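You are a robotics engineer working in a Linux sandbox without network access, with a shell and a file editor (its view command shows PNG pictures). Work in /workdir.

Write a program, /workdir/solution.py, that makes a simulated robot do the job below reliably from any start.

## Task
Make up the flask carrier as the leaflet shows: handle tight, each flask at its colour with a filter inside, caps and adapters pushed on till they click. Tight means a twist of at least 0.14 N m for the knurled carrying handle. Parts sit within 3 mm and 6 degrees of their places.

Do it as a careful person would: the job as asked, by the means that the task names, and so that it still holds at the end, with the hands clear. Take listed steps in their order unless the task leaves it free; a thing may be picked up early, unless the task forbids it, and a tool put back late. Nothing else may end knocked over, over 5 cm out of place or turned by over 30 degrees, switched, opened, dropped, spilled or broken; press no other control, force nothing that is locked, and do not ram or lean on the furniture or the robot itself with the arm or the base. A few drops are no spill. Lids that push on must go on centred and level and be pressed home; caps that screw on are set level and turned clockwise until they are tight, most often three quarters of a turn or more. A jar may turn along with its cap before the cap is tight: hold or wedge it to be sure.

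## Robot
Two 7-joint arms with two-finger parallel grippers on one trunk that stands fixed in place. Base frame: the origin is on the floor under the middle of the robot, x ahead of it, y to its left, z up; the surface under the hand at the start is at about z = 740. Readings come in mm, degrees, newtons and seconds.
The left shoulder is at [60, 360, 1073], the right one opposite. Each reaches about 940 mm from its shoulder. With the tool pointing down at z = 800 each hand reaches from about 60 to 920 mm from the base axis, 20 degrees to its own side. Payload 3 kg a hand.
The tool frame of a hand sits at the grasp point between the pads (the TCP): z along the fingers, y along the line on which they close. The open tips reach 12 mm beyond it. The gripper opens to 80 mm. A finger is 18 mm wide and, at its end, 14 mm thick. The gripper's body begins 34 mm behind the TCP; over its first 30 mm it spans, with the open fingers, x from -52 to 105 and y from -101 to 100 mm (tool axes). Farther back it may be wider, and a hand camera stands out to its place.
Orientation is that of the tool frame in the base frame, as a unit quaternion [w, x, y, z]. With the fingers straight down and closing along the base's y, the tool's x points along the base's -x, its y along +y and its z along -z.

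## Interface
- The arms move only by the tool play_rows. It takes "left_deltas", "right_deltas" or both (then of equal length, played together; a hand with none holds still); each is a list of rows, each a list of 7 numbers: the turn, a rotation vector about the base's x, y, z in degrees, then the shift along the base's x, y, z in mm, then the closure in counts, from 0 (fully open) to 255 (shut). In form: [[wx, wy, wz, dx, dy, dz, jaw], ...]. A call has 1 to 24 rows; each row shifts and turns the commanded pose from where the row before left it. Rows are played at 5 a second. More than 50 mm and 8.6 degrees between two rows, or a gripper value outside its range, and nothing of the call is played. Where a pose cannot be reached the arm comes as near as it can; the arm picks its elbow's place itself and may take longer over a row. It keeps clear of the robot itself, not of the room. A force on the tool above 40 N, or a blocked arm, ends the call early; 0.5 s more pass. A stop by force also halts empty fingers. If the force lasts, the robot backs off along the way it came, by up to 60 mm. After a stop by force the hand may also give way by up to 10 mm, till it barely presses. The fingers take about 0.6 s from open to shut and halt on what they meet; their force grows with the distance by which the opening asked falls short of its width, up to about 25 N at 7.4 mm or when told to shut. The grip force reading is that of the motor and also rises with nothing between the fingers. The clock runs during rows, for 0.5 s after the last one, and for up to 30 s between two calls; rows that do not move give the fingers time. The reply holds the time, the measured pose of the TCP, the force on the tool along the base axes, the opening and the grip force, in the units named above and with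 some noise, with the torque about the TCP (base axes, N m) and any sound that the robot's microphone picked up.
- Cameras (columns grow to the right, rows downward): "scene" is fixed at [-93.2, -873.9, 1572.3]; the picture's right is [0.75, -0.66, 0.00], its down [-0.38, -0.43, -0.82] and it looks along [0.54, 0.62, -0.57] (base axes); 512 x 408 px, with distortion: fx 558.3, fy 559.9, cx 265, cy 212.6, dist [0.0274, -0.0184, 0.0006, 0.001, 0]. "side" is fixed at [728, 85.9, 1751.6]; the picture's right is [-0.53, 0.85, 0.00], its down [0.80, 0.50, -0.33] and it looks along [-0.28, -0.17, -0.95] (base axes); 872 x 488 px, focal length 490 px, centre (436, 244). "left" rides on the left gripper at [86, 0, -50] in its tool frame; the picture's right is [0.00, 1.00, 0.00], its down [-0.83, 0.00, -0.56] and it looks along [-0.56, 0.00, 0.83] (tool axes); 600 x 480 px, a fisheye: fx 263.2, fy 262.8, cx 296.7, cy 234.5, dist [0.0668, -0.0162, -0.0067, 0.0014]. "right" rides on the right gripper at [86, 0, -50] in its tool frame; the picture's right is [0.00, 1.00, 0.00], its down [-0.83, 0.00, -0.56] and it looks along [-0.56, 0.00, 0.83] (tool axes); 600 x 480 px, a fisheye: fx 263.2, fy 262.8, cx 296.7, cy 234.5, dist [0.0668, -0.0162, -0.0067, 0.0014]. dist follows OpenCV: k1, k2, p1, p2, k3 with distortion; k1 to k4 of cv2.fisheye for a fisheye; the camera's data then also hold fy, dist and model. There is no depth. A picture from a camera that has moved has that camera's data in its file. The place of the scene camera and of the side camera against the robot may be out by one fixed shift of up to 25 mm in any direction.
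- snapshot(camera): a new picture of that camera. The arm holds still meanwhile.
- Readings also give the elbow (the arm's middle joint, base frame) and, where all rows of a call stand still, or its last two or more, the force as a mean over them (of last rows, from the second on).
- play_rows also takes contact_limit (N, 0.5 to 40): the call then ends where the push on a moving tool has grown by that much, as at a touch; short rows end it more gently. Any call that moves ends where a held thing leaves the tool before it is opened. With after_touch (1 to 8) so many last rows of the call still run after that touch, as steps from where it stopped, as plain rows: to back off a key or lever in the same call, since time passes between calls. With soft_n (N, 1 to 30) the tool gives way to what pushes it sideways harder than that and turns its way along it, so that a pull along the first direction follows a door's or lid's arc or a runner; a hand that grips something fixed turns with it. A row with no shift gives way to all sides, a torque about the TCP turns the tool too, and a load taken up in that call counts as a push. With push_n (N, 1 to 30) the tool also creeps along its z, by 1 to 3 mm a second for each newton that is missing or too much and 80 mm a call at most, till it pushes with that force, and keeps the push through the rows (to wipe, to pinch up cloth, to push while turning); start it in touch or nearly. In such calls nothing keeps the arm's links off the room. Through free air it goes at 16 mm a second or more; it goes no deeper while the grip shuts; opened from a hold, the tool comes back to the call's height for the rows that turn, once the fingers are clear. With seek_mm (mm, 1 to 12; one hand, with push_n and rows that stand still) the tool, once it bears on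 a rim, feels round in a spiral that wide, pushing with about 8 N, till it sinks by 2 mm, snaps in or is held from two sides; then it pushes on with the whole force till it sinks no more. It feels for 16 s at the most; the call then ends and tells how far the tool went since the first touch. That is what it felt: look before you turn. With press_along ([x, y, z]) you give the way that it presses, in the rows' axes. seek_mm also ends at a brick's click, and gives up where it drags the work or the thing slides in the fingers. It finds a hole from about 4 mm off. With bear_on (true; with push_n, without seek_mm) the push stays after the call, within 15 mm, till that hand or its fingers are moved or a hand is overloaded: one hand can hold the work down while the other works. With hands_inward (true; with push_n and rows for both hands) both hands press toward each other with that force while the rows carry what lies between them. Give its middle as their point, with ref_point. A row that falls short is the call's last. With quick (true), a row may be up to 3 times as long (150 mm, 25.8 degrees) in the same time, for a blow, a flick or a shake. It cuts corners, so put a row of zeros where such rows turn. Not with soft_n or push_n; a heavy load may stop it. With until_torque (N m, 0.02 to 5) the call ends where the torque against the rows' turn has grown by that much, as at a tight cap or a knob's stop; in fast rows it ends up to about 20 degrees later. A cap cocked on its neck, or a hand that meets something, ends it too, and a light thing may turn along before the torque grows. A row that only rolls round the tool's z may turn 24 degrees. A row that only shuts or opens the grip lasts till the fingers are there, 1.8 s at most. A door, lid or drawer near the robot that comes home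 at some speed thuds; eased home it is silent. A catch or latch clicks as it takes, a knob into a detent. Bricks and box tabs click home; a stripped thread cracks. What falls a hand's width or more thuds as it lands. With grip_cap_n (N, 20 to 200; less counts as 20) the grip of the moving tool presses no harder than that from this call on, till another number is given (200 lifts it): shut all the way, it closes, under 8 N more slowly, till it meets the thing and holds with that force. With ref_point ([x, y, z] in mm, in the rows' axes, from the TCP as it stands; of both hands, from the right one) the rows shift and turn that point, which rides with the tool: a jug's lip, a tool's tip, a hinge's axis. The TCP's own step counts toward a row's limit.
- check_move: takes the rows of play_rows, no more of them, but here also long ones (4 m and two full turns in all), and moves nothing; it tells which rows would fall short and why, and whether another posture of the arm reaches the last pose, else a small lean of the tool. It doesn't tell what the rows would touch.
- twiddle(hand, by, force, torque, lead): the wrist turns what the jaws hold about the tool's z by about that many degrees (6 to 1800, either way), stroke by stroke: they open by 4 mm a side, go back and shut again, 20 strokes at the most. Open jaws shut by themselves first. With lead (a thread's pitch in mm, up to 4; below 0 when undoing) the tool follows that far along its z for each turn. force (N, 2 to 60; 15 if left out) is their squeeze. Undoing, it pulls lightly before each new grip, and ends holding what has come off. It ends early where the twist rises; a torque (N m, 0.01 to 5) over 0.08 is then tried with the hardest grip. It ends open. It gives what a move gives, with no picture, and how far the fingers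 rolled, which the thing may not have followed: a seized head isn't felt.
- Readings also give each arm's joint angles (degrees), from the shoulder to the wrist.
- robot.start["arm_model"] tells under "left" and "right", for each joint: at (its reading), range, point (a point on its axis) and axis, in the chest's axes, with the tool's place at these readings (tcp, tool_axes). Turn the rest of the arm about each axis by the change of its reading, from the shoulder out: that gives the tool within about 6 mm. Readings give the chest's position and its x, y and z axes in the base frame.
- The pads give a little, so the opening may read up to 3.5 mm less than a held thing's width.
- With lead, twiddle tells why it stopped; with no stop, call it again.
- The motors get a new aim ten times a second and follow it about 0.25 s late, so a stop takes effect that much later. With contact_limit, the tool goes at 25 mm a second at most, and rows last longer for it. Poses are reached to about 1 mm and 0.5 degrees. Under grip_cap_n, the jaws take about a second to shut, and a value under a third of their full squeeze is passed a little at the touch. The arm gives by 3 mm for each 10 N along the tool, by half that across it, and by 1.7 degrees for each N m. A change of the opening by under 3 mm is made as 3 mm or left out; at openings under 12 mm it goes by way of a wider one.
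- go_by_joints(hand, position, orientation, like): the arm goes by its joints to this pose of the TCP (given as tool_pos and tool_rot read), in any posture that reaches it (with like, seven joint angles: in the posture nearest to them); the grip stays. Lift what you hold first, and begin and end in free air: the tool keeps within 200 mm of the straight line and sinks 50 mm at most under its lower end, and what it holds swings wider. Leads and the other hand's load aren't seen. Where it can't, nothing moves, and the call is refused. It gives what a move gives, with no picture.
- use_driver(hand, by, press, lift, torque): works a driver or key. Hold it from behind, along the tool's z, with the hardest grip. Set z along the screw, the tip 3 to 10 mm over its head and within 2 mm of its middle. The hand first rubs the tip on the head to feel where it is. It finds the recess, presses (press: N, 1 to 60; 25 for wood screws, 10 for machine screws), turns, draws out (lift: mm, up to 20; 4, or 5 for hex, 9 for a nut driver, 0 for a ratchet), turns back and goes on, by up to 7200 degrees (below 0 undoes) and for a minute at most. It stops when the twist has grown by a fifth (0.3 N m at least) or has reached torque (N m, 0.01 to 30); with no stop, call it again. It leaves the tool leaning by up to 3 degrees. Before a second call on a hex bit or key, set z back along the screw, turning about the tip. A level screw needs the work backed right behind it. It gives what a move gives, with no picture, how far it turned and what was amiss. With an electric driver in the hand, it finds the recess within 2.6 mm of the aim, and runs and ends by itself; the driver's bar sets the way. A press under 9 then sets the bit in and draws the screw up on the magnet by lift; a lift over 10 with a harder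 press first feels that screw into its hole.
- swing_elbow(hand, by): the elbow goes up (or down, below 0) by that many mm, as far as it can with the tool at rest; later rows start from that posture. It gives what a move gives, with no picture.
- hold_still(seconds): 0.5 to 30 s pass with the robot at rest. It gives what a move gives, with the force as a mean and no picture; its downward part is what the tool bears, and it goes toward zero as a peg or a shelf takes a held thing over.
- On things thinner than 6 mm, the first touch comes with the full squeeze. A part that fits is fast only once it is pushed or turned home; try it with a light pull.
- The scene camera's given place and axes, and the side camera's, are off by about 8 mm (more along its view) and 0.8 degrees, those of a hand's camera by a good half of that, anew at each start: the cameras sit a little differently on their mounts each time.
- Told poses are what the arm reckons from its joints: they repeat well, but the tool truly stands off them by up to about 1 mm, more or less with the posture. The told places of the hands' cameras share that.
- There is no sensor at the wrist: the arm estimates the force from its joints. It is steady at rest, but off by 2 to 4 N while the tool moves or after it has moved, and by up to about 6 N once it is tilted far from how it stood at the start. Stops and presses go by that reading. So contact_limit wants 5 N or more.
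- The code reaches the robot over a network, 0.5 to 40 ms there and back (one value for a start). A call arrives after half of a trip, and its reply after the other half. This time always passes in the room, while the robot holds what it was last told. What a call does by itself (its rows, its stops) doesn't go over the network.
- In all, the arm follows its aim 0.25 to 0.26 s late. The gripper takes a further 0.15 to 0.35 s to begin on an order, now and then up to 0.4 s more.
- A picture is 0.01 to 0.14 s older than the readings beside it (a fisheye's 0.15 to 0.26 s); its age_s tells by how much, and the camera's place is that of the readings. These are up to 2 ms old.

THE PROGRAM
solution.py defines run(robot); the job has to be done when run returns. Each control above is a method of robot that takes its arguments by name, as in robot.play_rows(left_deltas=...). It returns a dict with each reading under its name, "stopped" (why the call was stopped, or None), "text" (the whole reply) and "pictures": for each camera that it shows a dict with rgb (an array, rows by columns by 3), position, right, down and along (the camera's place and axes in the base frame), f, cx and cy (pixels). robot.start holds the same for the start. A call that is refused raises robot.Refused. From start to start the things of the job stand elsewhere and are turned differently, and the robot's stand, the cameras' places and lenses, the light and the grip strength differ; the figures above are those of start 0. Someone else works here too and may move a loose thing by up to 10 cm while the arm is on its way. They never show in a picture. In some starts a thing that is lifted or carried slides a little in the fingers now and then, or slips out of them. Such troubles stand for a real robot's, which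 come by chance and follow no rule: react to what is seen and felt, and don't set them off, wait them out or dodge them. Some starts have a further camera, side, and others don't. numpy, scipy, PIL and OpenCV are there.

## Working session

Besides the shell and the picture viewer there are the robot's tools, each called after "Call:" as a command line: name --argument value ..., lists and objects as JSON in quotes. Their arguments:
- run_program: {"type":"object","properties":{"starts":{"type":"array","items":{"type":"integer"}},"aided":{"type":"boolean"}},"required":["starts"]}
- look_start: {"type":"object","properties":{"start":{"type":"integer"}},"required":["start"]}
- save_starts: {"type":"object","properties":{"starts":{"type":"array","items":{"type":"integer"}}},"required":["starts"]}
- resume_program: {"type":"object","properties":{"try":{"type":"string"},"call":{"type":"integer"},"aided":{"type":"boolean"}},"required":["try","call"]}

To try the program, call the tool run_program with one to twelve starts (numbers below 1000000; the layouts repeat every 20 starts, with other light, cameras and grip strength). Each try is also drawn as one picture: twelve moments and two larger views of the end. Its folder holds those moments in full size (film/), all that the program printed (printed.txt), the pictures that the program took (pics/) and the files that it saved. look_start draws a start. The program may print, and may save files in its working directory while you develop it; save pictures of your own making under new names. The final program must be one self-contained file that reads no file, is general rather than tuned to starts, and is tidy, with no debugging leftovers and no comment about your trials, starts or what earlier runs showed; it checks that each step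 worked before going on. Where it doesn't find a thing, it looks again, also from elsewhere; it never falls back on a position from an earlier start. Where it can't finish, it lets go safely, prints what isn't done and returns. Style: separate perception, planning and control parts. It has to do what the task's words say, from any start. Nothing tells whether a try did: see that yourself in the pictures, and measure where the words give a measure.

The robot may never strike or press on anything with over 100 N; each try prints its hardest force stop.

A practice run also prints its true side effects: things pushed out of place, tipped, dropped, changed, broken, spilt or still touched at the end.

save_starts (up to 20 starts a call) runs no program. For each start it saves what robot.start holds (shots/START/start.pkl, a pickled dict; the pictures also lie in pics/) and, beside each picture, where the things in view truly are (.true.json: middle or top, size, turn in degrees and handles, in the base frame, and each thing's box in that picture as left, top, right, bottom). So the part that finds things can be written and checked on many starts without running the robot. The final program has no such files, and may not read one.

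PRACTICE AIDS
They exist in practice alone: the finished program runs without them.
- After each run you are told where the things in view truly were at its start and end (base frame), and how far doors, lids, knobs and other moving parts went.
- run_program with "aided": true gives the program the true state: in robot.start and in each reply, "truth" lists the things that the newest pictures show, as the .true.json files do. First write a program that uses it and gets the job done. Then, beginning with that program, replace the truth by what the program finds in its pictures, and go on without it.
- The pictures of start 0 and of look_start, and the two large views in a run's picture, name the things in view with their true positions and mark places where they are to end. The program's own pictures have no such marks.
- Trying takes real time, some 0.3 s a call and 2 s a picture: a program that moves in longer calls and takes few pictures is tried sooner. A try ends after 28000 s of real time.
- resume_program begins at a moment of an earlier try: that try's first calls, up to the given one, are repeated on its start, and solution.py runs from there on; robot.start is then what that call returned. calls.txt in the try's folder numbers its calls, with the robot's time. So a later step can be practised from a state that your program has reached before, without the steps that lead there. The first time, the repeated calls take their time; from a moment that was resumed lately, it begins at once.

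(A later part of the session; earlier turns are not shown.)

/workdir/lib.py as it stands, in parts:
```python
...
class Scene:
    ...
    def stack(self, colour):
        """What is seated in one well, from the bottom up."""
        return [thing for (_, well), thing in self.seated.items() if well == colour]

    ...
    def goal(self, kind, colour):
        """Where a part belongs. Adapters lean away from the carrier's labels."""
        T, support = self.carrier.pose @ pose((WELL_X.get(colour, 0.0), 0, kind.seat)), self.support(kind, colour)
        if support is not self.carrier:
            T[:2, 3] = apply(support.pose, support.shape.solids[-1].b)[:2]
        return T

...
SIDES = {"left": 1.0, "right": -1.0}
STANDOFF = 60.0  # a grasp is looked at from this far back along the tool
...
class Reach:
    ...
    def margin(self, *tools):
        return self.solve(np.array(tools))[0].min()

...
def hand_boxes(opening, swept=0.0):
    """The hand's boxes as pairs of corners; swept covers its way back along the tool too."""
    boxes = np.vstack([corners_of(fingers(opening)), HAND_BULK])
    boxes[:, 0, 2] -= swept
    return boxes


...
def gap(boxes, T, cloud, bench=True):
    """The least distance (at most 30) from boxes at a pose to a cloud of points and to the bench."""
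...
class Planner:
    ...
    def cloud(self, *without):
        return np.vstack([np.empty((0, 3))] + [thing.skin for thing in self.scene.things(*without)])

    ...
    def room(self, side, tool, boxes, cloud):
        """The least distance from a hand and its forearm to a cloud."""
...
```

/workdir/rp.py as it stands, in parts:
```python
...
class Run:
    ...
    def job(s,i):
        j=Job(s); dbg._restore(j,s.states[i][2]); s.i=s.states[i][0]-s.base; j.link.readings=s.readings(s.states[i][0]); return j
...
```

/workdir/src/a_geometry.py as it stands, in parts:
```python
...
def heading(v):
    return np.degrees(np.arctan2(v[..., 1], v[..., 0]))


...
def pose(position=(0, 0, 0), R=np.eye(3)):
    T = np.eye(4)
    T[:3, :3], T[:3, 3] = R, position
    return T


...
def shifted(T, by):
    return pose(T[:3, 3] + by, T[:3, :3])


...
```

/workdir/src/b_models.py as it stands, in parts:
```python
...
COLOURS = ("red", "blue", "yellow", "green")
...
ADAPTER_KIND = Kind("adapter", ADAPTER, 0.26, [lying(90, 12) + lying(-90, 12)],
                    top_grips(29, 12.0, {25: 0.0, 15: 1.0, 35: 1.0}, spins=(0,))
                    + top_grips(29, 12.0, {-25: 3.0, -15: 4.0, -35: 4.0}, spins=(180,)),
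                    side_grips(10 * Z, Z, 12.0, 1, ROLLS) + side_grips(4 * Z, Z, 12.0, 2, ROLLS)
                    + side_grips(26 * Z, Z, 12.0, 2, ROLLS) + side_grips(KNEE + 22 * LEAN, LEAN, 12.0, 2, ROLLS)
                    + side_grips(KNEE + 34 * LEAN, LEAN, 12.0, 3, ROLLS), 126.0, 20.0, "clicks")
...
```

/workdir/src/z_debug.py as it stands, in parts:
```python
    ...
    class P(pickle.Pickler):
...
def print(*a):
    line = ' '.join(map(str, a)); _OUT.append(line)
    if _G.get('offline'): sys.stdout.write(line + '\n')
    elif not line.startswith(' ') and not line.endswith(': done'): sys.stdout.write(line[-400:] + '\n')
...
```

```bash
cd /workdir; grep -v "carrier True" runs/015_start2/debug.txt | cut -c1-260 | sed 's/^ *//' | head -130
```

```text
#349 t572 survey cpu 0 {'left': [-0.9, -2.1, 4.0], 'right': [-2.3, -1.0, 3.8]} fixtures [[649.0, -305.0, 753.0], [646.0, 182.0, 743.0], [945.0, -74.0, 869.0]]
carrier  at [630.  -35.4 758. ] tilt 0.0 | err [-2.  -0.4 -0. ] true tilt 0
adapter hole at [ 679.4 -346.2  788.7] tilt 4.4 | err [-1.6  0.8 -1.3] true tilt 4
adapter  at [ 778.5 -374.   749.5] tilt 89.6
adapter  at [ 806.9 -238.6  747.6] tilt 86.9 | err [-0.1  0.4 -1.4] true tilt 92
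adapter  at [ 721.5 -223.7  750.8] tilt 97.9 | err [-0.5 -0.7 -0.2] true tilt 100
cap  at [553.4 241.6 768.6] tilt 1.1 | err [-0.6 -2.4 -0.4] true tilt 0
cap  at [515.7 112.6 765.9] tilt 10.3 | err [-1.3 -1.4 -1.1] true tilt 11
cap  at [623.3 280.5 766.3] tilt 8.5 | err [-1.7 -2.5 -0.7] true tilt 10
cap  at [605.2 146.9 767.8] tilt 0.6
#349 t572 == state 0: cap at red
#349 t572 choose 0.4s seat left tilt 0 pt [ 0.  0. 40.] depth 0.0 open 41.0 yaw -15 lean 1 cost 2.0
#353 t582 confirm True q 0.45 at [607.2 147.4 768.3] tilt 0.2
#361 t592 took w 21.2 F 5.3 left tilt 0 pt [ 0.  0. 40.] depth 0.0 open 41.0 yaw -15 lean 0 cost 2.0
#366 t597 held q 0.53 moved [-0.6 -0.  -0.4] at [535.1 -86.6 930. ] tilt 0.8
#366 t597 seated red flask q 0.47 at [536.  -88.6 800.9] tilt 0.1 | err [-0.  -2.6 -0.1] true tilt 0
#368 t598 held q 0.57 moved [-0.1 -0.  -0.2] at [536.6 -88.4 896.3] tilt 0.4
#368 t598 seated red flask q 0.50 at [536.1 -89.  801. ] tilt 0.1 | err [ 0.1 -3.  -0. ] true tilt 0
#386 t619 [play_rows] stopped=None heard=snap
#389 t622 lower -0.1 True 905.4:-0 903.4:-1 901.2:-0 899.4:1 898.5:2 895.4:1 892.3:2 889.3:5 887.3:4 882.9:-1 881.7:-1 881.0:-0 880.7:2 880.6:5 880.4:7 880.2:8 879.3:11* 879.3:13 879.2:15 879.2:7 F [-0.   1.7  7.3]
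#393 t627 seated cap q 0.52 at [535.7 -87.5 862.6] tilt 0.0
height -0.1 clicked True twist None merit 0.52
cap at red: done
#393 t627 == state 1: cap at blue
#393 t627 choose 0.7s seat left tilt -12 pt [ 0.  0. 42.] depth 0.0 open 41.0 yaw -15 lean 12 cost 1.8
#395 t630 confirm True q 0.46 at [554.6 242.3 768.5] tilt 0.3 | err [ 0.6 -1.7 -0.5] true tilt 0
#403 t640 took w 21.6 F 3.8 left tilt -12 pt [ 0.  0. 42.] depth 0.0 open 41.0 yaw -15 lean 12 cost 1.7
#404 t640    in hand: true [-4.1  1.2 18.5] tilt 0 believed [-4.  -0.1 18.5] w 21.6
#406 t642    in hand: true [-4.3  1.4 18.5] tilt 0 believed [-4.  -0.1 18.5] w 21.6
#408 t648    in hand: true [-3.1  0.7 19.2] tilt 0 believed [-4.  -0.1 18.5] w 21.6
#408 t648 held q 0.54 moved [-0.7  0.1 -0.4] at [587.5 -61.2 929.7] tilt 0.9 | err [-1.5 -1.2  0.7] true tilt 0
#408 t648 seated blue flask q 0.25 at [587.8 -60.8 800.9] tilt 0.0 | err [-1.2 -2.8 -0.1] true tilt 0
#410 t649    in hand: true [-3.3  0.1 18.4] tilt 0 believed [-4.7 -0.  18.1] w 21.6
#410 t649 held q 0.56 moved [-0.3  0.1 -0.1] at [588.1 -61.5 896. ] tilt 0.5 | err [-0.9 -1.5 -0. ] true tilt 0
#410 t649 seated blue flask q 0.40 at [588.3 -60.5 800.9] tilt 0.0 | err [-0.7 -2.5 -0.1] true tilt 0
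#429 t670 [play_rows] stopped=None heard=snap
#434 t676 lower -1.0 True 908.2:-1 905.6:-1 904.4:-0 902.2:-0 900.1:1 898.0:1 894.8:1 891.2:3 888.3:2 883.8:0 883.6:2 882.9:4 882.8:6 882.7:7 882.0:8* 881.9:10 880.5:10 880.5:12 880.4:13 880.4:7 F [-0.8  0.9  7.4]
#438 t680    NEW POS brown rubber cap [589. -58. 863.] yaw 153.0 tilt 0
#438 t680 seated cap q 0.48 at [588.6 -60.8 862.7] tilt 0.0 | err [-0.4 -2.8 -0.3] true tilt 0
height -1.0 clicked True twist None merit 0.48
cap at blue: done
#438 t680 == state 2: cap at yellow
#438 t680 choose 0.4s seat left tilt 0 pt [ 0.  0. 40.] depth 0.0 open 41.0 yaw -9 lean 8 cost 2.1
#440 t686 confirm True q 0.43 at [625.  281.7 766.6] tilt 10.0 | err [ 0.  -1.3 -0.4] true tilt 10
#448 t695 took w 21.6 F 3.7 left tilt 0 pt [ 0.  0. 40.] depth 0.0 open 41.0 yaw -10 lean 10 cost 2.0
#449 t695    in hand: true [-0.2  1.3 16.5] tilt 10 believed [-0.  -0.1 17.4] w 21.6
#451 t697    in hand: true [ 0.3  0.7 16.1] tilt 10 believed [-0.  -0.1 17.4] w 21.6
#453 t702    in hand: true [-1.   0.8 17. ] tilt 1 believed [-0.  -0.1 17.4] w 21.6
#453 t702 held q 0.48 moved [-0.7  0.1 -0.3] at [672.9 -14.8 929.9] tilt 1.1 | err [-0.1 -0.8 -0.1] true tilt 1
#453 t702 seated yellow flask q 0.17 at [672.3 -14.6 800.9] tilt 0.0 | err [-2.7 -2.6 -0.1] true tilt 0
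#455 t703    in hand: true [-1.5  0.9 17.1] tilt 0 believed [-0.7  0.  17.1] w 23.2
#455 t703 held q 0.41 moved [-0.2  0.1 -0.1] at [672.6 -14.9 896.2] tilt 0.7 | err [-0.4 -0.9  0.2] true tilt 0
#455 t703 seated yellow flask q 0.21 at [673.2 -14.3 800.9] tilt 0.0 | err [-1.8 -2.3 -0.1] true tilt 0
#476 t726 [play_rows] stopped=None heard=snap
#479 t730 lower -0.5 True 905.6:-1 904.2:-1 901.9:-0 900.2:-0 898.0:0 896.0:-2 892.4:-0 889.0:-1 885.4:-1 881.9:-1 881.2:0 881.0:3 880.8:5 880.8:6 880.7:7 880.8:9 879.7:9* 879.7:11 879.1:14 879.1:6 F [0.4 1.1 6.5]
#483 t734    NEW POS brown rubber cap [674. -13. 863.] yaw -69.0 tilt 0
#483 t734 seated cap q 0.61 at [674.  -14.7 862.7] tilt 0.0 | err [-0.  -1.7 -0.3] true tilt 0
height -0.5 clicked True twist None merit 0.61
cap at yellow: done
#483 t734 == state 3: cap at green
#483 t734 choose 0.2s seat left tilt -12 pt [ 0.  0. 42.] depth 0.0 open 41.0 yaw -22 lean 18 cost 1.5
#487 t740 confirm True q 0.50 at [516.4 113.4 766.6] tilt 10.2 | err [-0.6 -0.6 -0.4] true tilt 11
#495 t750 took w 21.6 F 3.0 left tilt -12 pt [ 0.  0. 42.] depth 0.0 open 41.0 yaw -23 lean 18 cost 1.3
#496 t750    in hand: true [-4.9  1.  18.1] tilt 10 believed [-4.  -0.  18.5] w 21.6
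#498 t752    in hand: true [-3.9  0.9 17.8] tilt 10 believed [-4.  -0.  18.5] w 21.6
#501 t758    in hand: true [-4.  -1.  18.4] tilt 0 believed [-4.  -0.  18.5] w 21.6
#501 t758 held q 0.53 moved [-1.6  0.5 -1.3] at [725.8  13.  930.8] tilt 2.1 | err [-1.2 -2.   0.8] true tilt 0
#501 t758 seated green flask q 0.35 at [725.   12.4 801. ] tilt 0.1 | err [-2.  -2.6 -0. ] true tilt 0
#503 t760    in hand: true [-3.7 -1.1 19. ] tilt 2 believed [-5.5  0.5 17.2] w 23.2
#503 t760 held q 0.52 moved [ 0.  -0.1  0.1] at [725.4  12.9 896.1] tilt 0.1 | err [-1.6 -2.1  1.1] true tilt 2
#503 t760 seated green flask q 0.46 at [725.1  12.8 801. ] tilt 0.1 | err [-1.9 -2.2 -0. ] true tilt 0
#520 t779 [play_rows] stopped=None heard=snap
#523 t783 lower 1.1 True 907.0:-1 904.8:-1 902.8:-1 900.5:-1 898.5:-1 896.9:-1 892.9:-0 889.7:-1 886.3:-1 883.3:1 883.2:3 883.0:5 882.9:7 882.7:7 882.6:11 881.9:11* 881.9:12 881.9:15 881.9:8 F [0.7 0.5 7.8]
#527 t787    NEW POS brown rubber cap [727.  15. 863.] yaw -4.0 tilt 0
#527 t787 seated cap q 0.43 at [726.   12.5 862.6] tilt 0.0 | err [-1.  -2.5 -0.4] true tilt 0
height 1.1 clicked True twist None merit 0.43
cap at green: done
#527 t787 == state 4: adapter at red
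#527 t787 choose 1.3s set down right tilt 70 pt [ 0. 16. 63.] depth 0.0 open 30.0 yaw 20 lean 54 cost 9.1
#530 t797 confirm True q 0.49 at [ 680.3 -346.6  788.7] tilt 4.6 | err [-0.7  0.4 -1.3] true tilt 4
#532 t800 confirm True q 0.51 at [ 680.6 -346.9  789.2] tilt 4.1 | err [-0.4  0.1 -0.8] true tilt 4
#534 t803 confirm True q 0.52 at [ 680.9 -346.9  789.3] tilt 4.2 | err [-0.1  0.1 -0.7] true tilt 4
#542 t814 took w 11.6 F 42.7 right tilt 70 pt [ 0. 16. 63.] depth 0.0 open 30.0 yaw 20 lean 54 cost 8.4
#543 t814    in hand: true [  9.9 -11.6  10.7] tilt 5 believed [  8.4 -12.6  10.8] w 11.6
#545 t816    in hand: true [  9.6 -11.9  10.8] tilt 5 believed [  8.4 -12.6  10.8] w 11.6
#546 t816    in hand: true [  9.6 -11.9  10.8] tilt 5 believed [  8.4 -12.6  10.8] w 11.6
#546 t816 held q 0.60 moved [0.4 0.4 0.5] at [ 681.8 -346.5  843.8] tilt 4.7 | err [ 0.8  0.5 -0.2] true tilt 5
#550 t823 == state 5: adapter at red
#550 t823 choose 0.0s seat right tilt 15 pt [ 0.  0. 43.] depth 0.0 open 30.0 yaw -0 lean 10 cost 5.0
#552 t826    NEW POS angled steel adapter [ 689. -446.  749.] yaw 63.0 tilt 92
#552 t826 confirm False q 0.01 at [ 659.7 -500.1  784.8] tilt 4.7
adapter at red: it is no longer where it was seen
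#552 t826 == state 6: adapter at red
#558 t834 discover adapter True 4 3s
#558 t834 choose 27.3s set down right tilt 90 pt [ 0. 16. 63.] depth 7.5 open 30.0 yaw 8 lean 4 cost 7.1
#562 t866 confirm True q 0.39 at [ 688.6 -447.   749.2] tilt 88.1 | err [-0.4 -1.   0.2] true tilt 92
#562 t866 handing 0.0s left tilt -25 pt [ 0.  0. 44.] depth 0.0 open 30.0 yaw 0 lean 57 cost 8.3
#564 t873 confirm True q 0.54 at [ 689.  -446.7  748.1] tilt 88.8 | err [-0.  -0.7 -0.9] true tilt 92
#566 t880 confirm True q 0.57 at [ 688.5 -446.3  748.8] tilt 89.2 | err [-0.5 -0.3 -0.2] true tilt 92
#574 t895 took w 11.2 F 43.3 right tilt 90 pt [ 0. 16. 63.] depth 7.5 open 30.0 yaw 8 lean 4 cost 7.2
#575 t895    in hand: true [11.7 13.4  7.4] tilt 92 believed [11.6 14.6  7.5] w 11.2
#577 t897    in hand: true [11.8 13.5  7.3] tilt 93 believed [11.6 14.6  7.5] w 11.2
#578 t897    in hand: true [11.8 13.5  7.3] tilt 93 believed [11.6 14.6  7.5] w 11.2
#578 t897 held q 0.58 moved [ 0.2 -0.3  0.5] at [ 687.9 -446.2  802.4] tilt 88.9 | err [-0.1  0.8 -0.6] true tilt 93
#582 t904 == state 7: adapter at red
#582 t904 choose 19.9s set down right tilt 90 pt [ 0. 16. 63.] depth 7.5 open 30.0 yaw 54 lean 5 cost 7.0
#584 t927    NEW POS angled steel adapter [ 660. -500.  749.] yaw 112.0 tilt 92
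#586 t930 confirm True q 0.37 at [ 659.  -499.5  748.5] tilt 86.6 | err [-1.   0.5 -0.5] true tilt 92
#594 t942 took w 11.2 F 42.5 right tilt 90 pt [ 0. 16. 63.] depth 7.5 open 30.0 yaw 56 lean 6 cost 6.8
#595 t942    in hand: true [12.1 13.2  6.6] tilt 92 believed [11.6 14.6  7.5] w 11.2
#597 t944    in hand: true [11.6 13.4  6.6] tilt 92 believed [11.6 14.6  7.5] w 11.2
#598 t944    in hand: true [11.6 13.4  6.6] tilt 92 believed [11.6 14.6  7.5] w 11.2
#598 t944 held q 0.71 moved [-1.5 -0.1  1.3] at [ 660. -498.  801.] tilt 87.6 | err [ 0.  2. -2.] true tilt 92
#602 t951 == state 8: adapter at red
#602 t951 choose 21.2s set down right tilt -90 pt [ 0. 16. 63.] depth 7.5 open 30.0 yaw -79 lean 5 cost 6.8
#604 t976    NEW POS angled steel adapter [ 639. -502.  749.] yaw 159.0 tilt 92
#606 t979 confirm True q 0.38 at [ 638.  -502.6  750. ] tilt 90.3 | err [-1.  -0.6  1. ] true tilt 92
#606 t979 handing 0.0s left tilt -25 pt [ 0.  0. 44.] depth 0.0 open 30.0 yaw 0 lean 57 cost 8.3
#608 t986 confirm True q 0.40 at [ 637.9 -502.1  749.3] tilt 90.8 | err [-1.1 -0.1  0.3] true tilt 92
#608 t986 handing 0.0s left tilt -25 pt [ 0.  0. 44.] depth 0.0 open 30.0 yaw 0 lean 57 cost 8.3
#615 t998 took w 11.2 F 42.6 right tilt 90 pt [ 0.  0. 10.] depth 7.5 open 30.0 yaw 60 lean 3 cost 5.8
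#616 t998    in hand: true [-35.5  18.2   7.5] tilt 91 believed [-34.   17.7   7.5] w 11.2
#618 t1000    in hand: true [-34.7  17.6   7.5] tilt 91 believed [-34.   17.7   7.5] w 11.2
#619 t1000    in hand: true [-34.7  17.6   7.5] tilt 91 believed [-34.   17.7   7.5] w 11.2
#619 t1000 held q 0.25 moved [0.1 0.  0.2] at [ 637.5 -501.6  802.9] tilt 91.2 | err [-0.5 -0.6 -0.1] true tilt 91
#619 t1000 handing 0.0s left tilt -25 pt [ 0.  0. 44.] depth 0.0 open 30.0 yaw -0 lean 57 cost 8.3
#623 t1009    in hand: true [-34.9  17.9   7.7] tilt 40 believed [-33.9  17.7   7.7] w 11.2
#624 t1009    in hand: true [-35.7  18.2   7.2] tilt 40 believed [-33.9  17.7   7.7] w 11.2
#624 t1009 held q 0.45 moved [ 0.   0.1 -0.2] at [ 484.1   -6.6 1016.5] tilt 39.7 | err [ 0.1 -0.6 -1.5] true tilt 40
#626 t1010    in hand: true [-35.6  18.2   7.1] tilt 40 believed [-34.2  17.8   7.5] w 11.2
```

```bash
cd /workdir; grep -v "carrier True\|in hand" runs/015_start2/debug.txt | cut -c1-260 | sed 's/^ *//' | sed -n '/^#619/,$p' | head -60; cat > u1.py <<'E'
from rp import *
R=Run('015'); j=R.job(4); P=j.planner
for side in SIDES:
  for colour in COLOURS:
    out=[]
    for g in ADAPTER_KIND.seating_grips:
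        tool=j.scene.goal(ADAPTER_KIND,colour)@g.tool(g.spins[0]); cloud=P.cloud(*j.scene.stack(colour))
        out.append(f"{g.tilt}: m{j.arms[side].reach.margin(tool):.0f} r{P.room(side,tool,hand_boxes(21,STANDOFF),cloud):.1f} y{heading(-tool[:3,0]):.0f}")
    print(side,colour,' | '.join(out))
th=[t for t in j.scene.loose if t.in_hole][0]
for g in ADAPTER_KIND.seating_grips:
    tool=th.pose@g.tool(g.spins[0]); cloud=P.cloud(th)
    print(g.tilt,j.arms['right'].reach.margin(tool),P.room('right',tool,hand_boxes(30,STANDOFF),cloud),gap(hand_boxes(30,STANDOFF),tool,th.skin,False),[gap(hand_boxes(12),shifted(tool,r*Z),cloud) for r in(15,35,60)],heading(-tool[:3,0]))
E
python3 u1.py
```

```text
#619 t1000 held q 0.25 moved [0.1 0.  0.2] at [ 637.5 -501.6  802.9] tilt 91.2 | err [-0.5 -0.6 -0.1] true tilt 91
#619 t1000 handing 0.0s left tilt -25 pt [ 0.  0. 44.] depth 0.0 open 30.0 yaw -0 lean 57 cost 8.3
#624 t1009 held q 0.45 moved [ 0.   0.1 -0.2] at [ 484.1   -6.6 1016.5] tilt 39.7 | err [ 0.1 -0.6 -1.5] true tilt 40
#627 t1010 held q 0.45 moved [ 0.   0.1 -0. ] at [ 484.    -6.6 1016.5] tilt 39.7 | err [ 0.  -0.6 -0.5] true tilt 40
#635 t1020 took w 12.0 F 43.2 left tilt -25 pt [ 0.  0. 44.] depth 0.0 open 30.0 yaw 0 lean 57 cost 8.3
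#638 t1023 == state 9: adapter at red
#641 t1031 held q 0.21 moved [-0.  -0.  -0.2] at [526.5 -72.  974.8] tilt 0.4 | err [ 0.5  1.  -1.2] true tilt 1
#641 t1031 seated cap q 0.43 at [534.9 -86.7 862.6] tilt 0.0
#643 t1032 held q 0.32 moved [ 0.  -0.  -0.1] at [527.1 -70.9 942. ] tilt 0.3 | err [ 1.1  1.1 -1. ] true tilt 2
#643 t1032 seated cap q 0.39 at [535.1 -87.  862.6] tilt 0.0
#662 t1053 [play_rows] stopped=None heard=snap
#666 t1058 lower -0.5 True 934.0:0 931.5:-0 929.8:0 928.9:3 925.6:-0 923.8:-0 921.8:3 917.0:2 915.8:6 915.0:8 914.5:10 913.9:12 913.6:12 913.2:14 909.3:10* 909.3:11 909.2:13 909.1:15 909.2:9 F [-0.9  0.6  8.9]
#670 t1062    NEW POS angled steel adapter [527. -71. 911.] yaw 35.0 tilt 1
#670 t1062 seated adapter q 0.44 at [526.5 -72.1 910. ] tilt 0.1 | err [-0.5 -1.1 -1. ] true tilt 1
height -0.5 clicked True twist None merit 0.44
adapter at red: done
#670 t1062 == state 10: adapter at blue
#670 t1062 choose 24.2s set down right tilt 90 pt [ 0. 16. 63.] depth 7.5 open 30.0 yaw 75 lean 3 cost 8.3
#675 t1097 confirm True q 0.48 at [ 806.6 -239.2  749.3] tilt 87.4 | err [-0.4 -0.2  0.3] true tilt 92
#675 t1097 handing 0.0s left tilt 25 pt [ 0.  0. 44.] depth 0.0 open 30.0 yaw -0 lean 48 cost 8.8
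#677 t1106 confirm True q 0.47 at [ 806.2 -239.   749.7] tilt 87.9 | err [-0.8 -0.   0.7] true tilt 92
#677 t1106 handing 0.0s left tilt 25 pt [ 0.  0. 44.] depth 0.0 open 30.0 yaw -0 lean 48 cost 8.8
adapter at blue: the right arm did not get there: it fell short
#682 t1118 == state 11: adapter at blue
#687 t1127 discover adapter True 3 4s
#687 t1127 handing 0.0s left tilt 25 pt [ 0.  0. 44.] depth 0.0 open 30.0 yaw 7 lean 46 cost 8.4
#687 t1127 choose 26.2s hand over right tilt 90 pt [0. 0. 4.] depth 7.5 open 19.0 yaw 119 lean 7 cost 10.6
#691 t1160 confirm True q 0.47 at [ 806.6 -238.6  748.8] tilt 88.3 | err [-0.4  0.4 -0.2] true tilt 92
#691 t1160 handing 0.0s left tilt 25 pt [ 0.  0. 44.] depth 0.0 open 30.0 yaw -0 lean 48 cost 8.8
#696 t1173 took w 11.2 F 43.2 right tilt 90 pt [ 0.  0. 10.] depth 6.0 open 19.0 yaw 120 lean 2 cost 10.3
#698 t1175 [play_rows] stopped=stopped in row 6 (right hand): the held thing left the tool; the commanded pose is now the measured one heard=None
adapter at blue: the part slipped out of the hand
#699 t1176 == state 12: adapter at blue
#701 t1178    NEW POS angled steel adapter [ 820. -241.  749.] yaw -144.0 tilt 92
#703 t1182 discover adapter True 3 4s
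#703 t1182 choose 25.5s set down right tilt 90 pt [ 0. 24. 71.] depth 6.0 open 30.0 yaw 90 lean 3 cost 9.0
#707 t1214 confirm True q 0.47 at [ 820.1 -242.4  749.8] tilt 87.9 | err [ 0.1 -1.4  0.8] true tilt 92
#715 t1229 took w 11.2 F 43.2 right tilt 90 pt [ 0. 24. 71.] depth 6.0 open 30.0 yaw 92 lean 5 cost 8.4
#719 t1231 held q 0.59 moved [0.2 0.1 0.2] at [ 820.1 -243.1  804.1] tilt 87.8 | err [ 1.1 -2.1  1.1] true tilt 92
#723 t1239 == state 13: adapter at blue
#723 t1239 choose 17.7s set down right tilt -90 pt [ 0. 16. 63.] depth 6.0 open 30.0 yaw -44 lean 5 cost 5.9
#725 t1261    NEW POS angled steel adapter [ 679. -499.  749.] yaw -100.0 tilt 92
#727 t1264 confirm True q 0.42 at [ 679.4 -499.2  750.7] tilt 90.5 | err [ 0.4 -0.2  1.7] true tilt 92
#735 t1276 took w 11.2 F 43.1 right tilt -90 pt [ 0. 16. 63.] depth 7.5 open 30.0 yaw -45 lean 4 cost 6.7
#739 t1278 held q 0.69 moved [ 1.9 -0.   0.6] at [ 678.3 -498.6  805. ] tilt 89.4 | err [-0.7  2.4  2. ] true tilt 92
#743 t1286 == state 14: adapter at blue
#743 t1286 choose 18.0s set down right tilt -90 pt [ 0. 16. 63.] depth 7.5 open 30.0 yaw 1 lean 5 cost 5.8
#747 t1310 confirm True q 0.38 at [ 681.4 -500.3  751.1] tilt 90.2 | err [0.4 0.7 2.1] true tilt 92
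#752 t1319 took w 11.2 F 42.6 right tilt -90 pt [ 0. 16. 63.] depth 7.5 open 30.0 yaw -2 lean 7 cost 5.8
#756 t1321 held q 0.71 moved [0.2 0.  0.3] at [ 680.6 -500.2  805.5] tilt 90.1 | err [-1.4  0.8  2.5] true tilt 92
#760 t1327 == state 15: adapter at blue
#760 t1327 choose 18.5s set down right tilt -90 pt [ 0. 16. 63.] depth 7.5 open 30.0 yaw -1 lean 7 cost 5.8
#764 t1352 confirm True q 0.42 at [ 681.3 -500.4  750.6] tilt 89.7 | err [ 0.3 -0.4  1.6] true tilt 92
#769 t1361 took w 11.2 F 42.9 right tilt -90 pt [ 0. 16. 63.] depth 7.5 open 30.0 yaw -1 lean 7 cost 5.7
#773 t1363 held q 0.67 moved [ 0.2 -0.   0.2] at [ 681.4 -499.9  804.1] tilt 89.8 | err [-0.6  1.1  1.1] true tilt 92
#777 t1369 == state 16: adapter at blue
#777 t1369 choose 17.9s set down right tilt -90 pt [ 0. 16. 63.] depth 7.5 open 30.0 yaw -2 lean 7 cost 5.9
#781 t1393 confirm True q 0.40 at [ 680.9 -499.9  749.6] tilt 90.6 | err [-0.1  1.1  0.6] true tilt 92
#789 t1405 took w 11.2 F 42.9 right tilt -90 pt [ 0. 16. 63.] depth 7.5 open 30.0 yaw -2 lean 6 cost 6.9
#793 t1407 held q 0.70 moved [0.2 0.  0.1] at [ 680.8 -499.6  804.3] tilt 90.0 | err [-0.2  1.4  1.3] true tilt 92
left red 25: m14 r25.7 y118 | 15: m14 r25.7 y118 | 35: m7 r25.7 y118 | -25: m25 r25.7 y-62 | -15: m43 r25.7 y-62 | -35: m7 r25.7 y-62
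left blue 25: m10 r9.5 y118 | 15: m9 r9.5 y118 | 35: m-3 r9.5 y118 | -25: m15 r9.5 y-62 | -15: m33 r9.5 y-62 | -35: m-3 r9.5 y-62
left yellow 25: m-4 r9.0 y118 | 15: m2 r9.0 y118 | 35: m-21 r9.0 y118 | -25: m-4 r9.0 y-62 | -15: m13 r9.0 y-62 | -35: m-21 r9.0 y-62
left green 25: m-19 r25.8 y118 | 15: m-2 r26.0 y118 | 35: m-35 r25.9 y118 | -25: m-19 r25.8 y-62 | -15: m-2 r26.0 y-62 | -35: m-35 r25.9 y-62
right red 25: m39 r25.7 y118 | 15: m34 r25.7 y118 | 35: m46 r25.7 y118 | -25: m39 r25.7 y-62 | -15: m34 r25.7 y-62 | -35: m46 r25.7 y-62
right blue 25: m43 r9.5 y118 | 15: m38 r9.5 y118 | 35: m49 r9.5 y118 | -25: m43 r9.5 y-62 | -15: m38 r9.5 y-62 | -35: m49 r9.5 y-62
right yellow 25: m42 r9.0 y118 | 15: m44 r9.0 y118 | 35: m39 r9.0 y118 | -25: m42 r9.0 y-62 | -15: m41 r9.0 y-62 | -35: m39 r9.0 y-62
right green 25: m13 r25.8 y118 | 15: m15 r26.0 y118 | 35: m11 r25.9 y118 | -25: m13 r25.8 y-62 | -15: m15 r26.0 y-62 | -35: m11 r25.9 y-62
25 -10.050532407072296 9.146522207212334 9.000000000006144 [np.float64(24.211363650575734), 30.0, 30.0] 0.001163147707619331
15 5.893589018878265 9.506568050308115 5.57045335518729 [np.float64(24.46975825659761), 30.0, 30.0] -0.07979064658708343
35 0.2038624409331753 9.143629370017878 9.000000000006139 [np.float64(24.089706335896892), 30.0, 30.0] 0.09363964146842141
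-25 12.5330435360286 9.146522207212335 9.000000000006144 [np.float64(24.211363650575734), 30.0, 30.0] -179.9988368522924
-15 5.893589018878265 9.506568050308115 7.240387052988694 [np.float64(24.46975825659761), 30.0, 30.0] 179.92020935341293
-35 0.2038624409331753 9.143629370017877 9.000000000006139 [np.float64(24.089706335896892), 30.0, 30.0] -179.9063603585316
```

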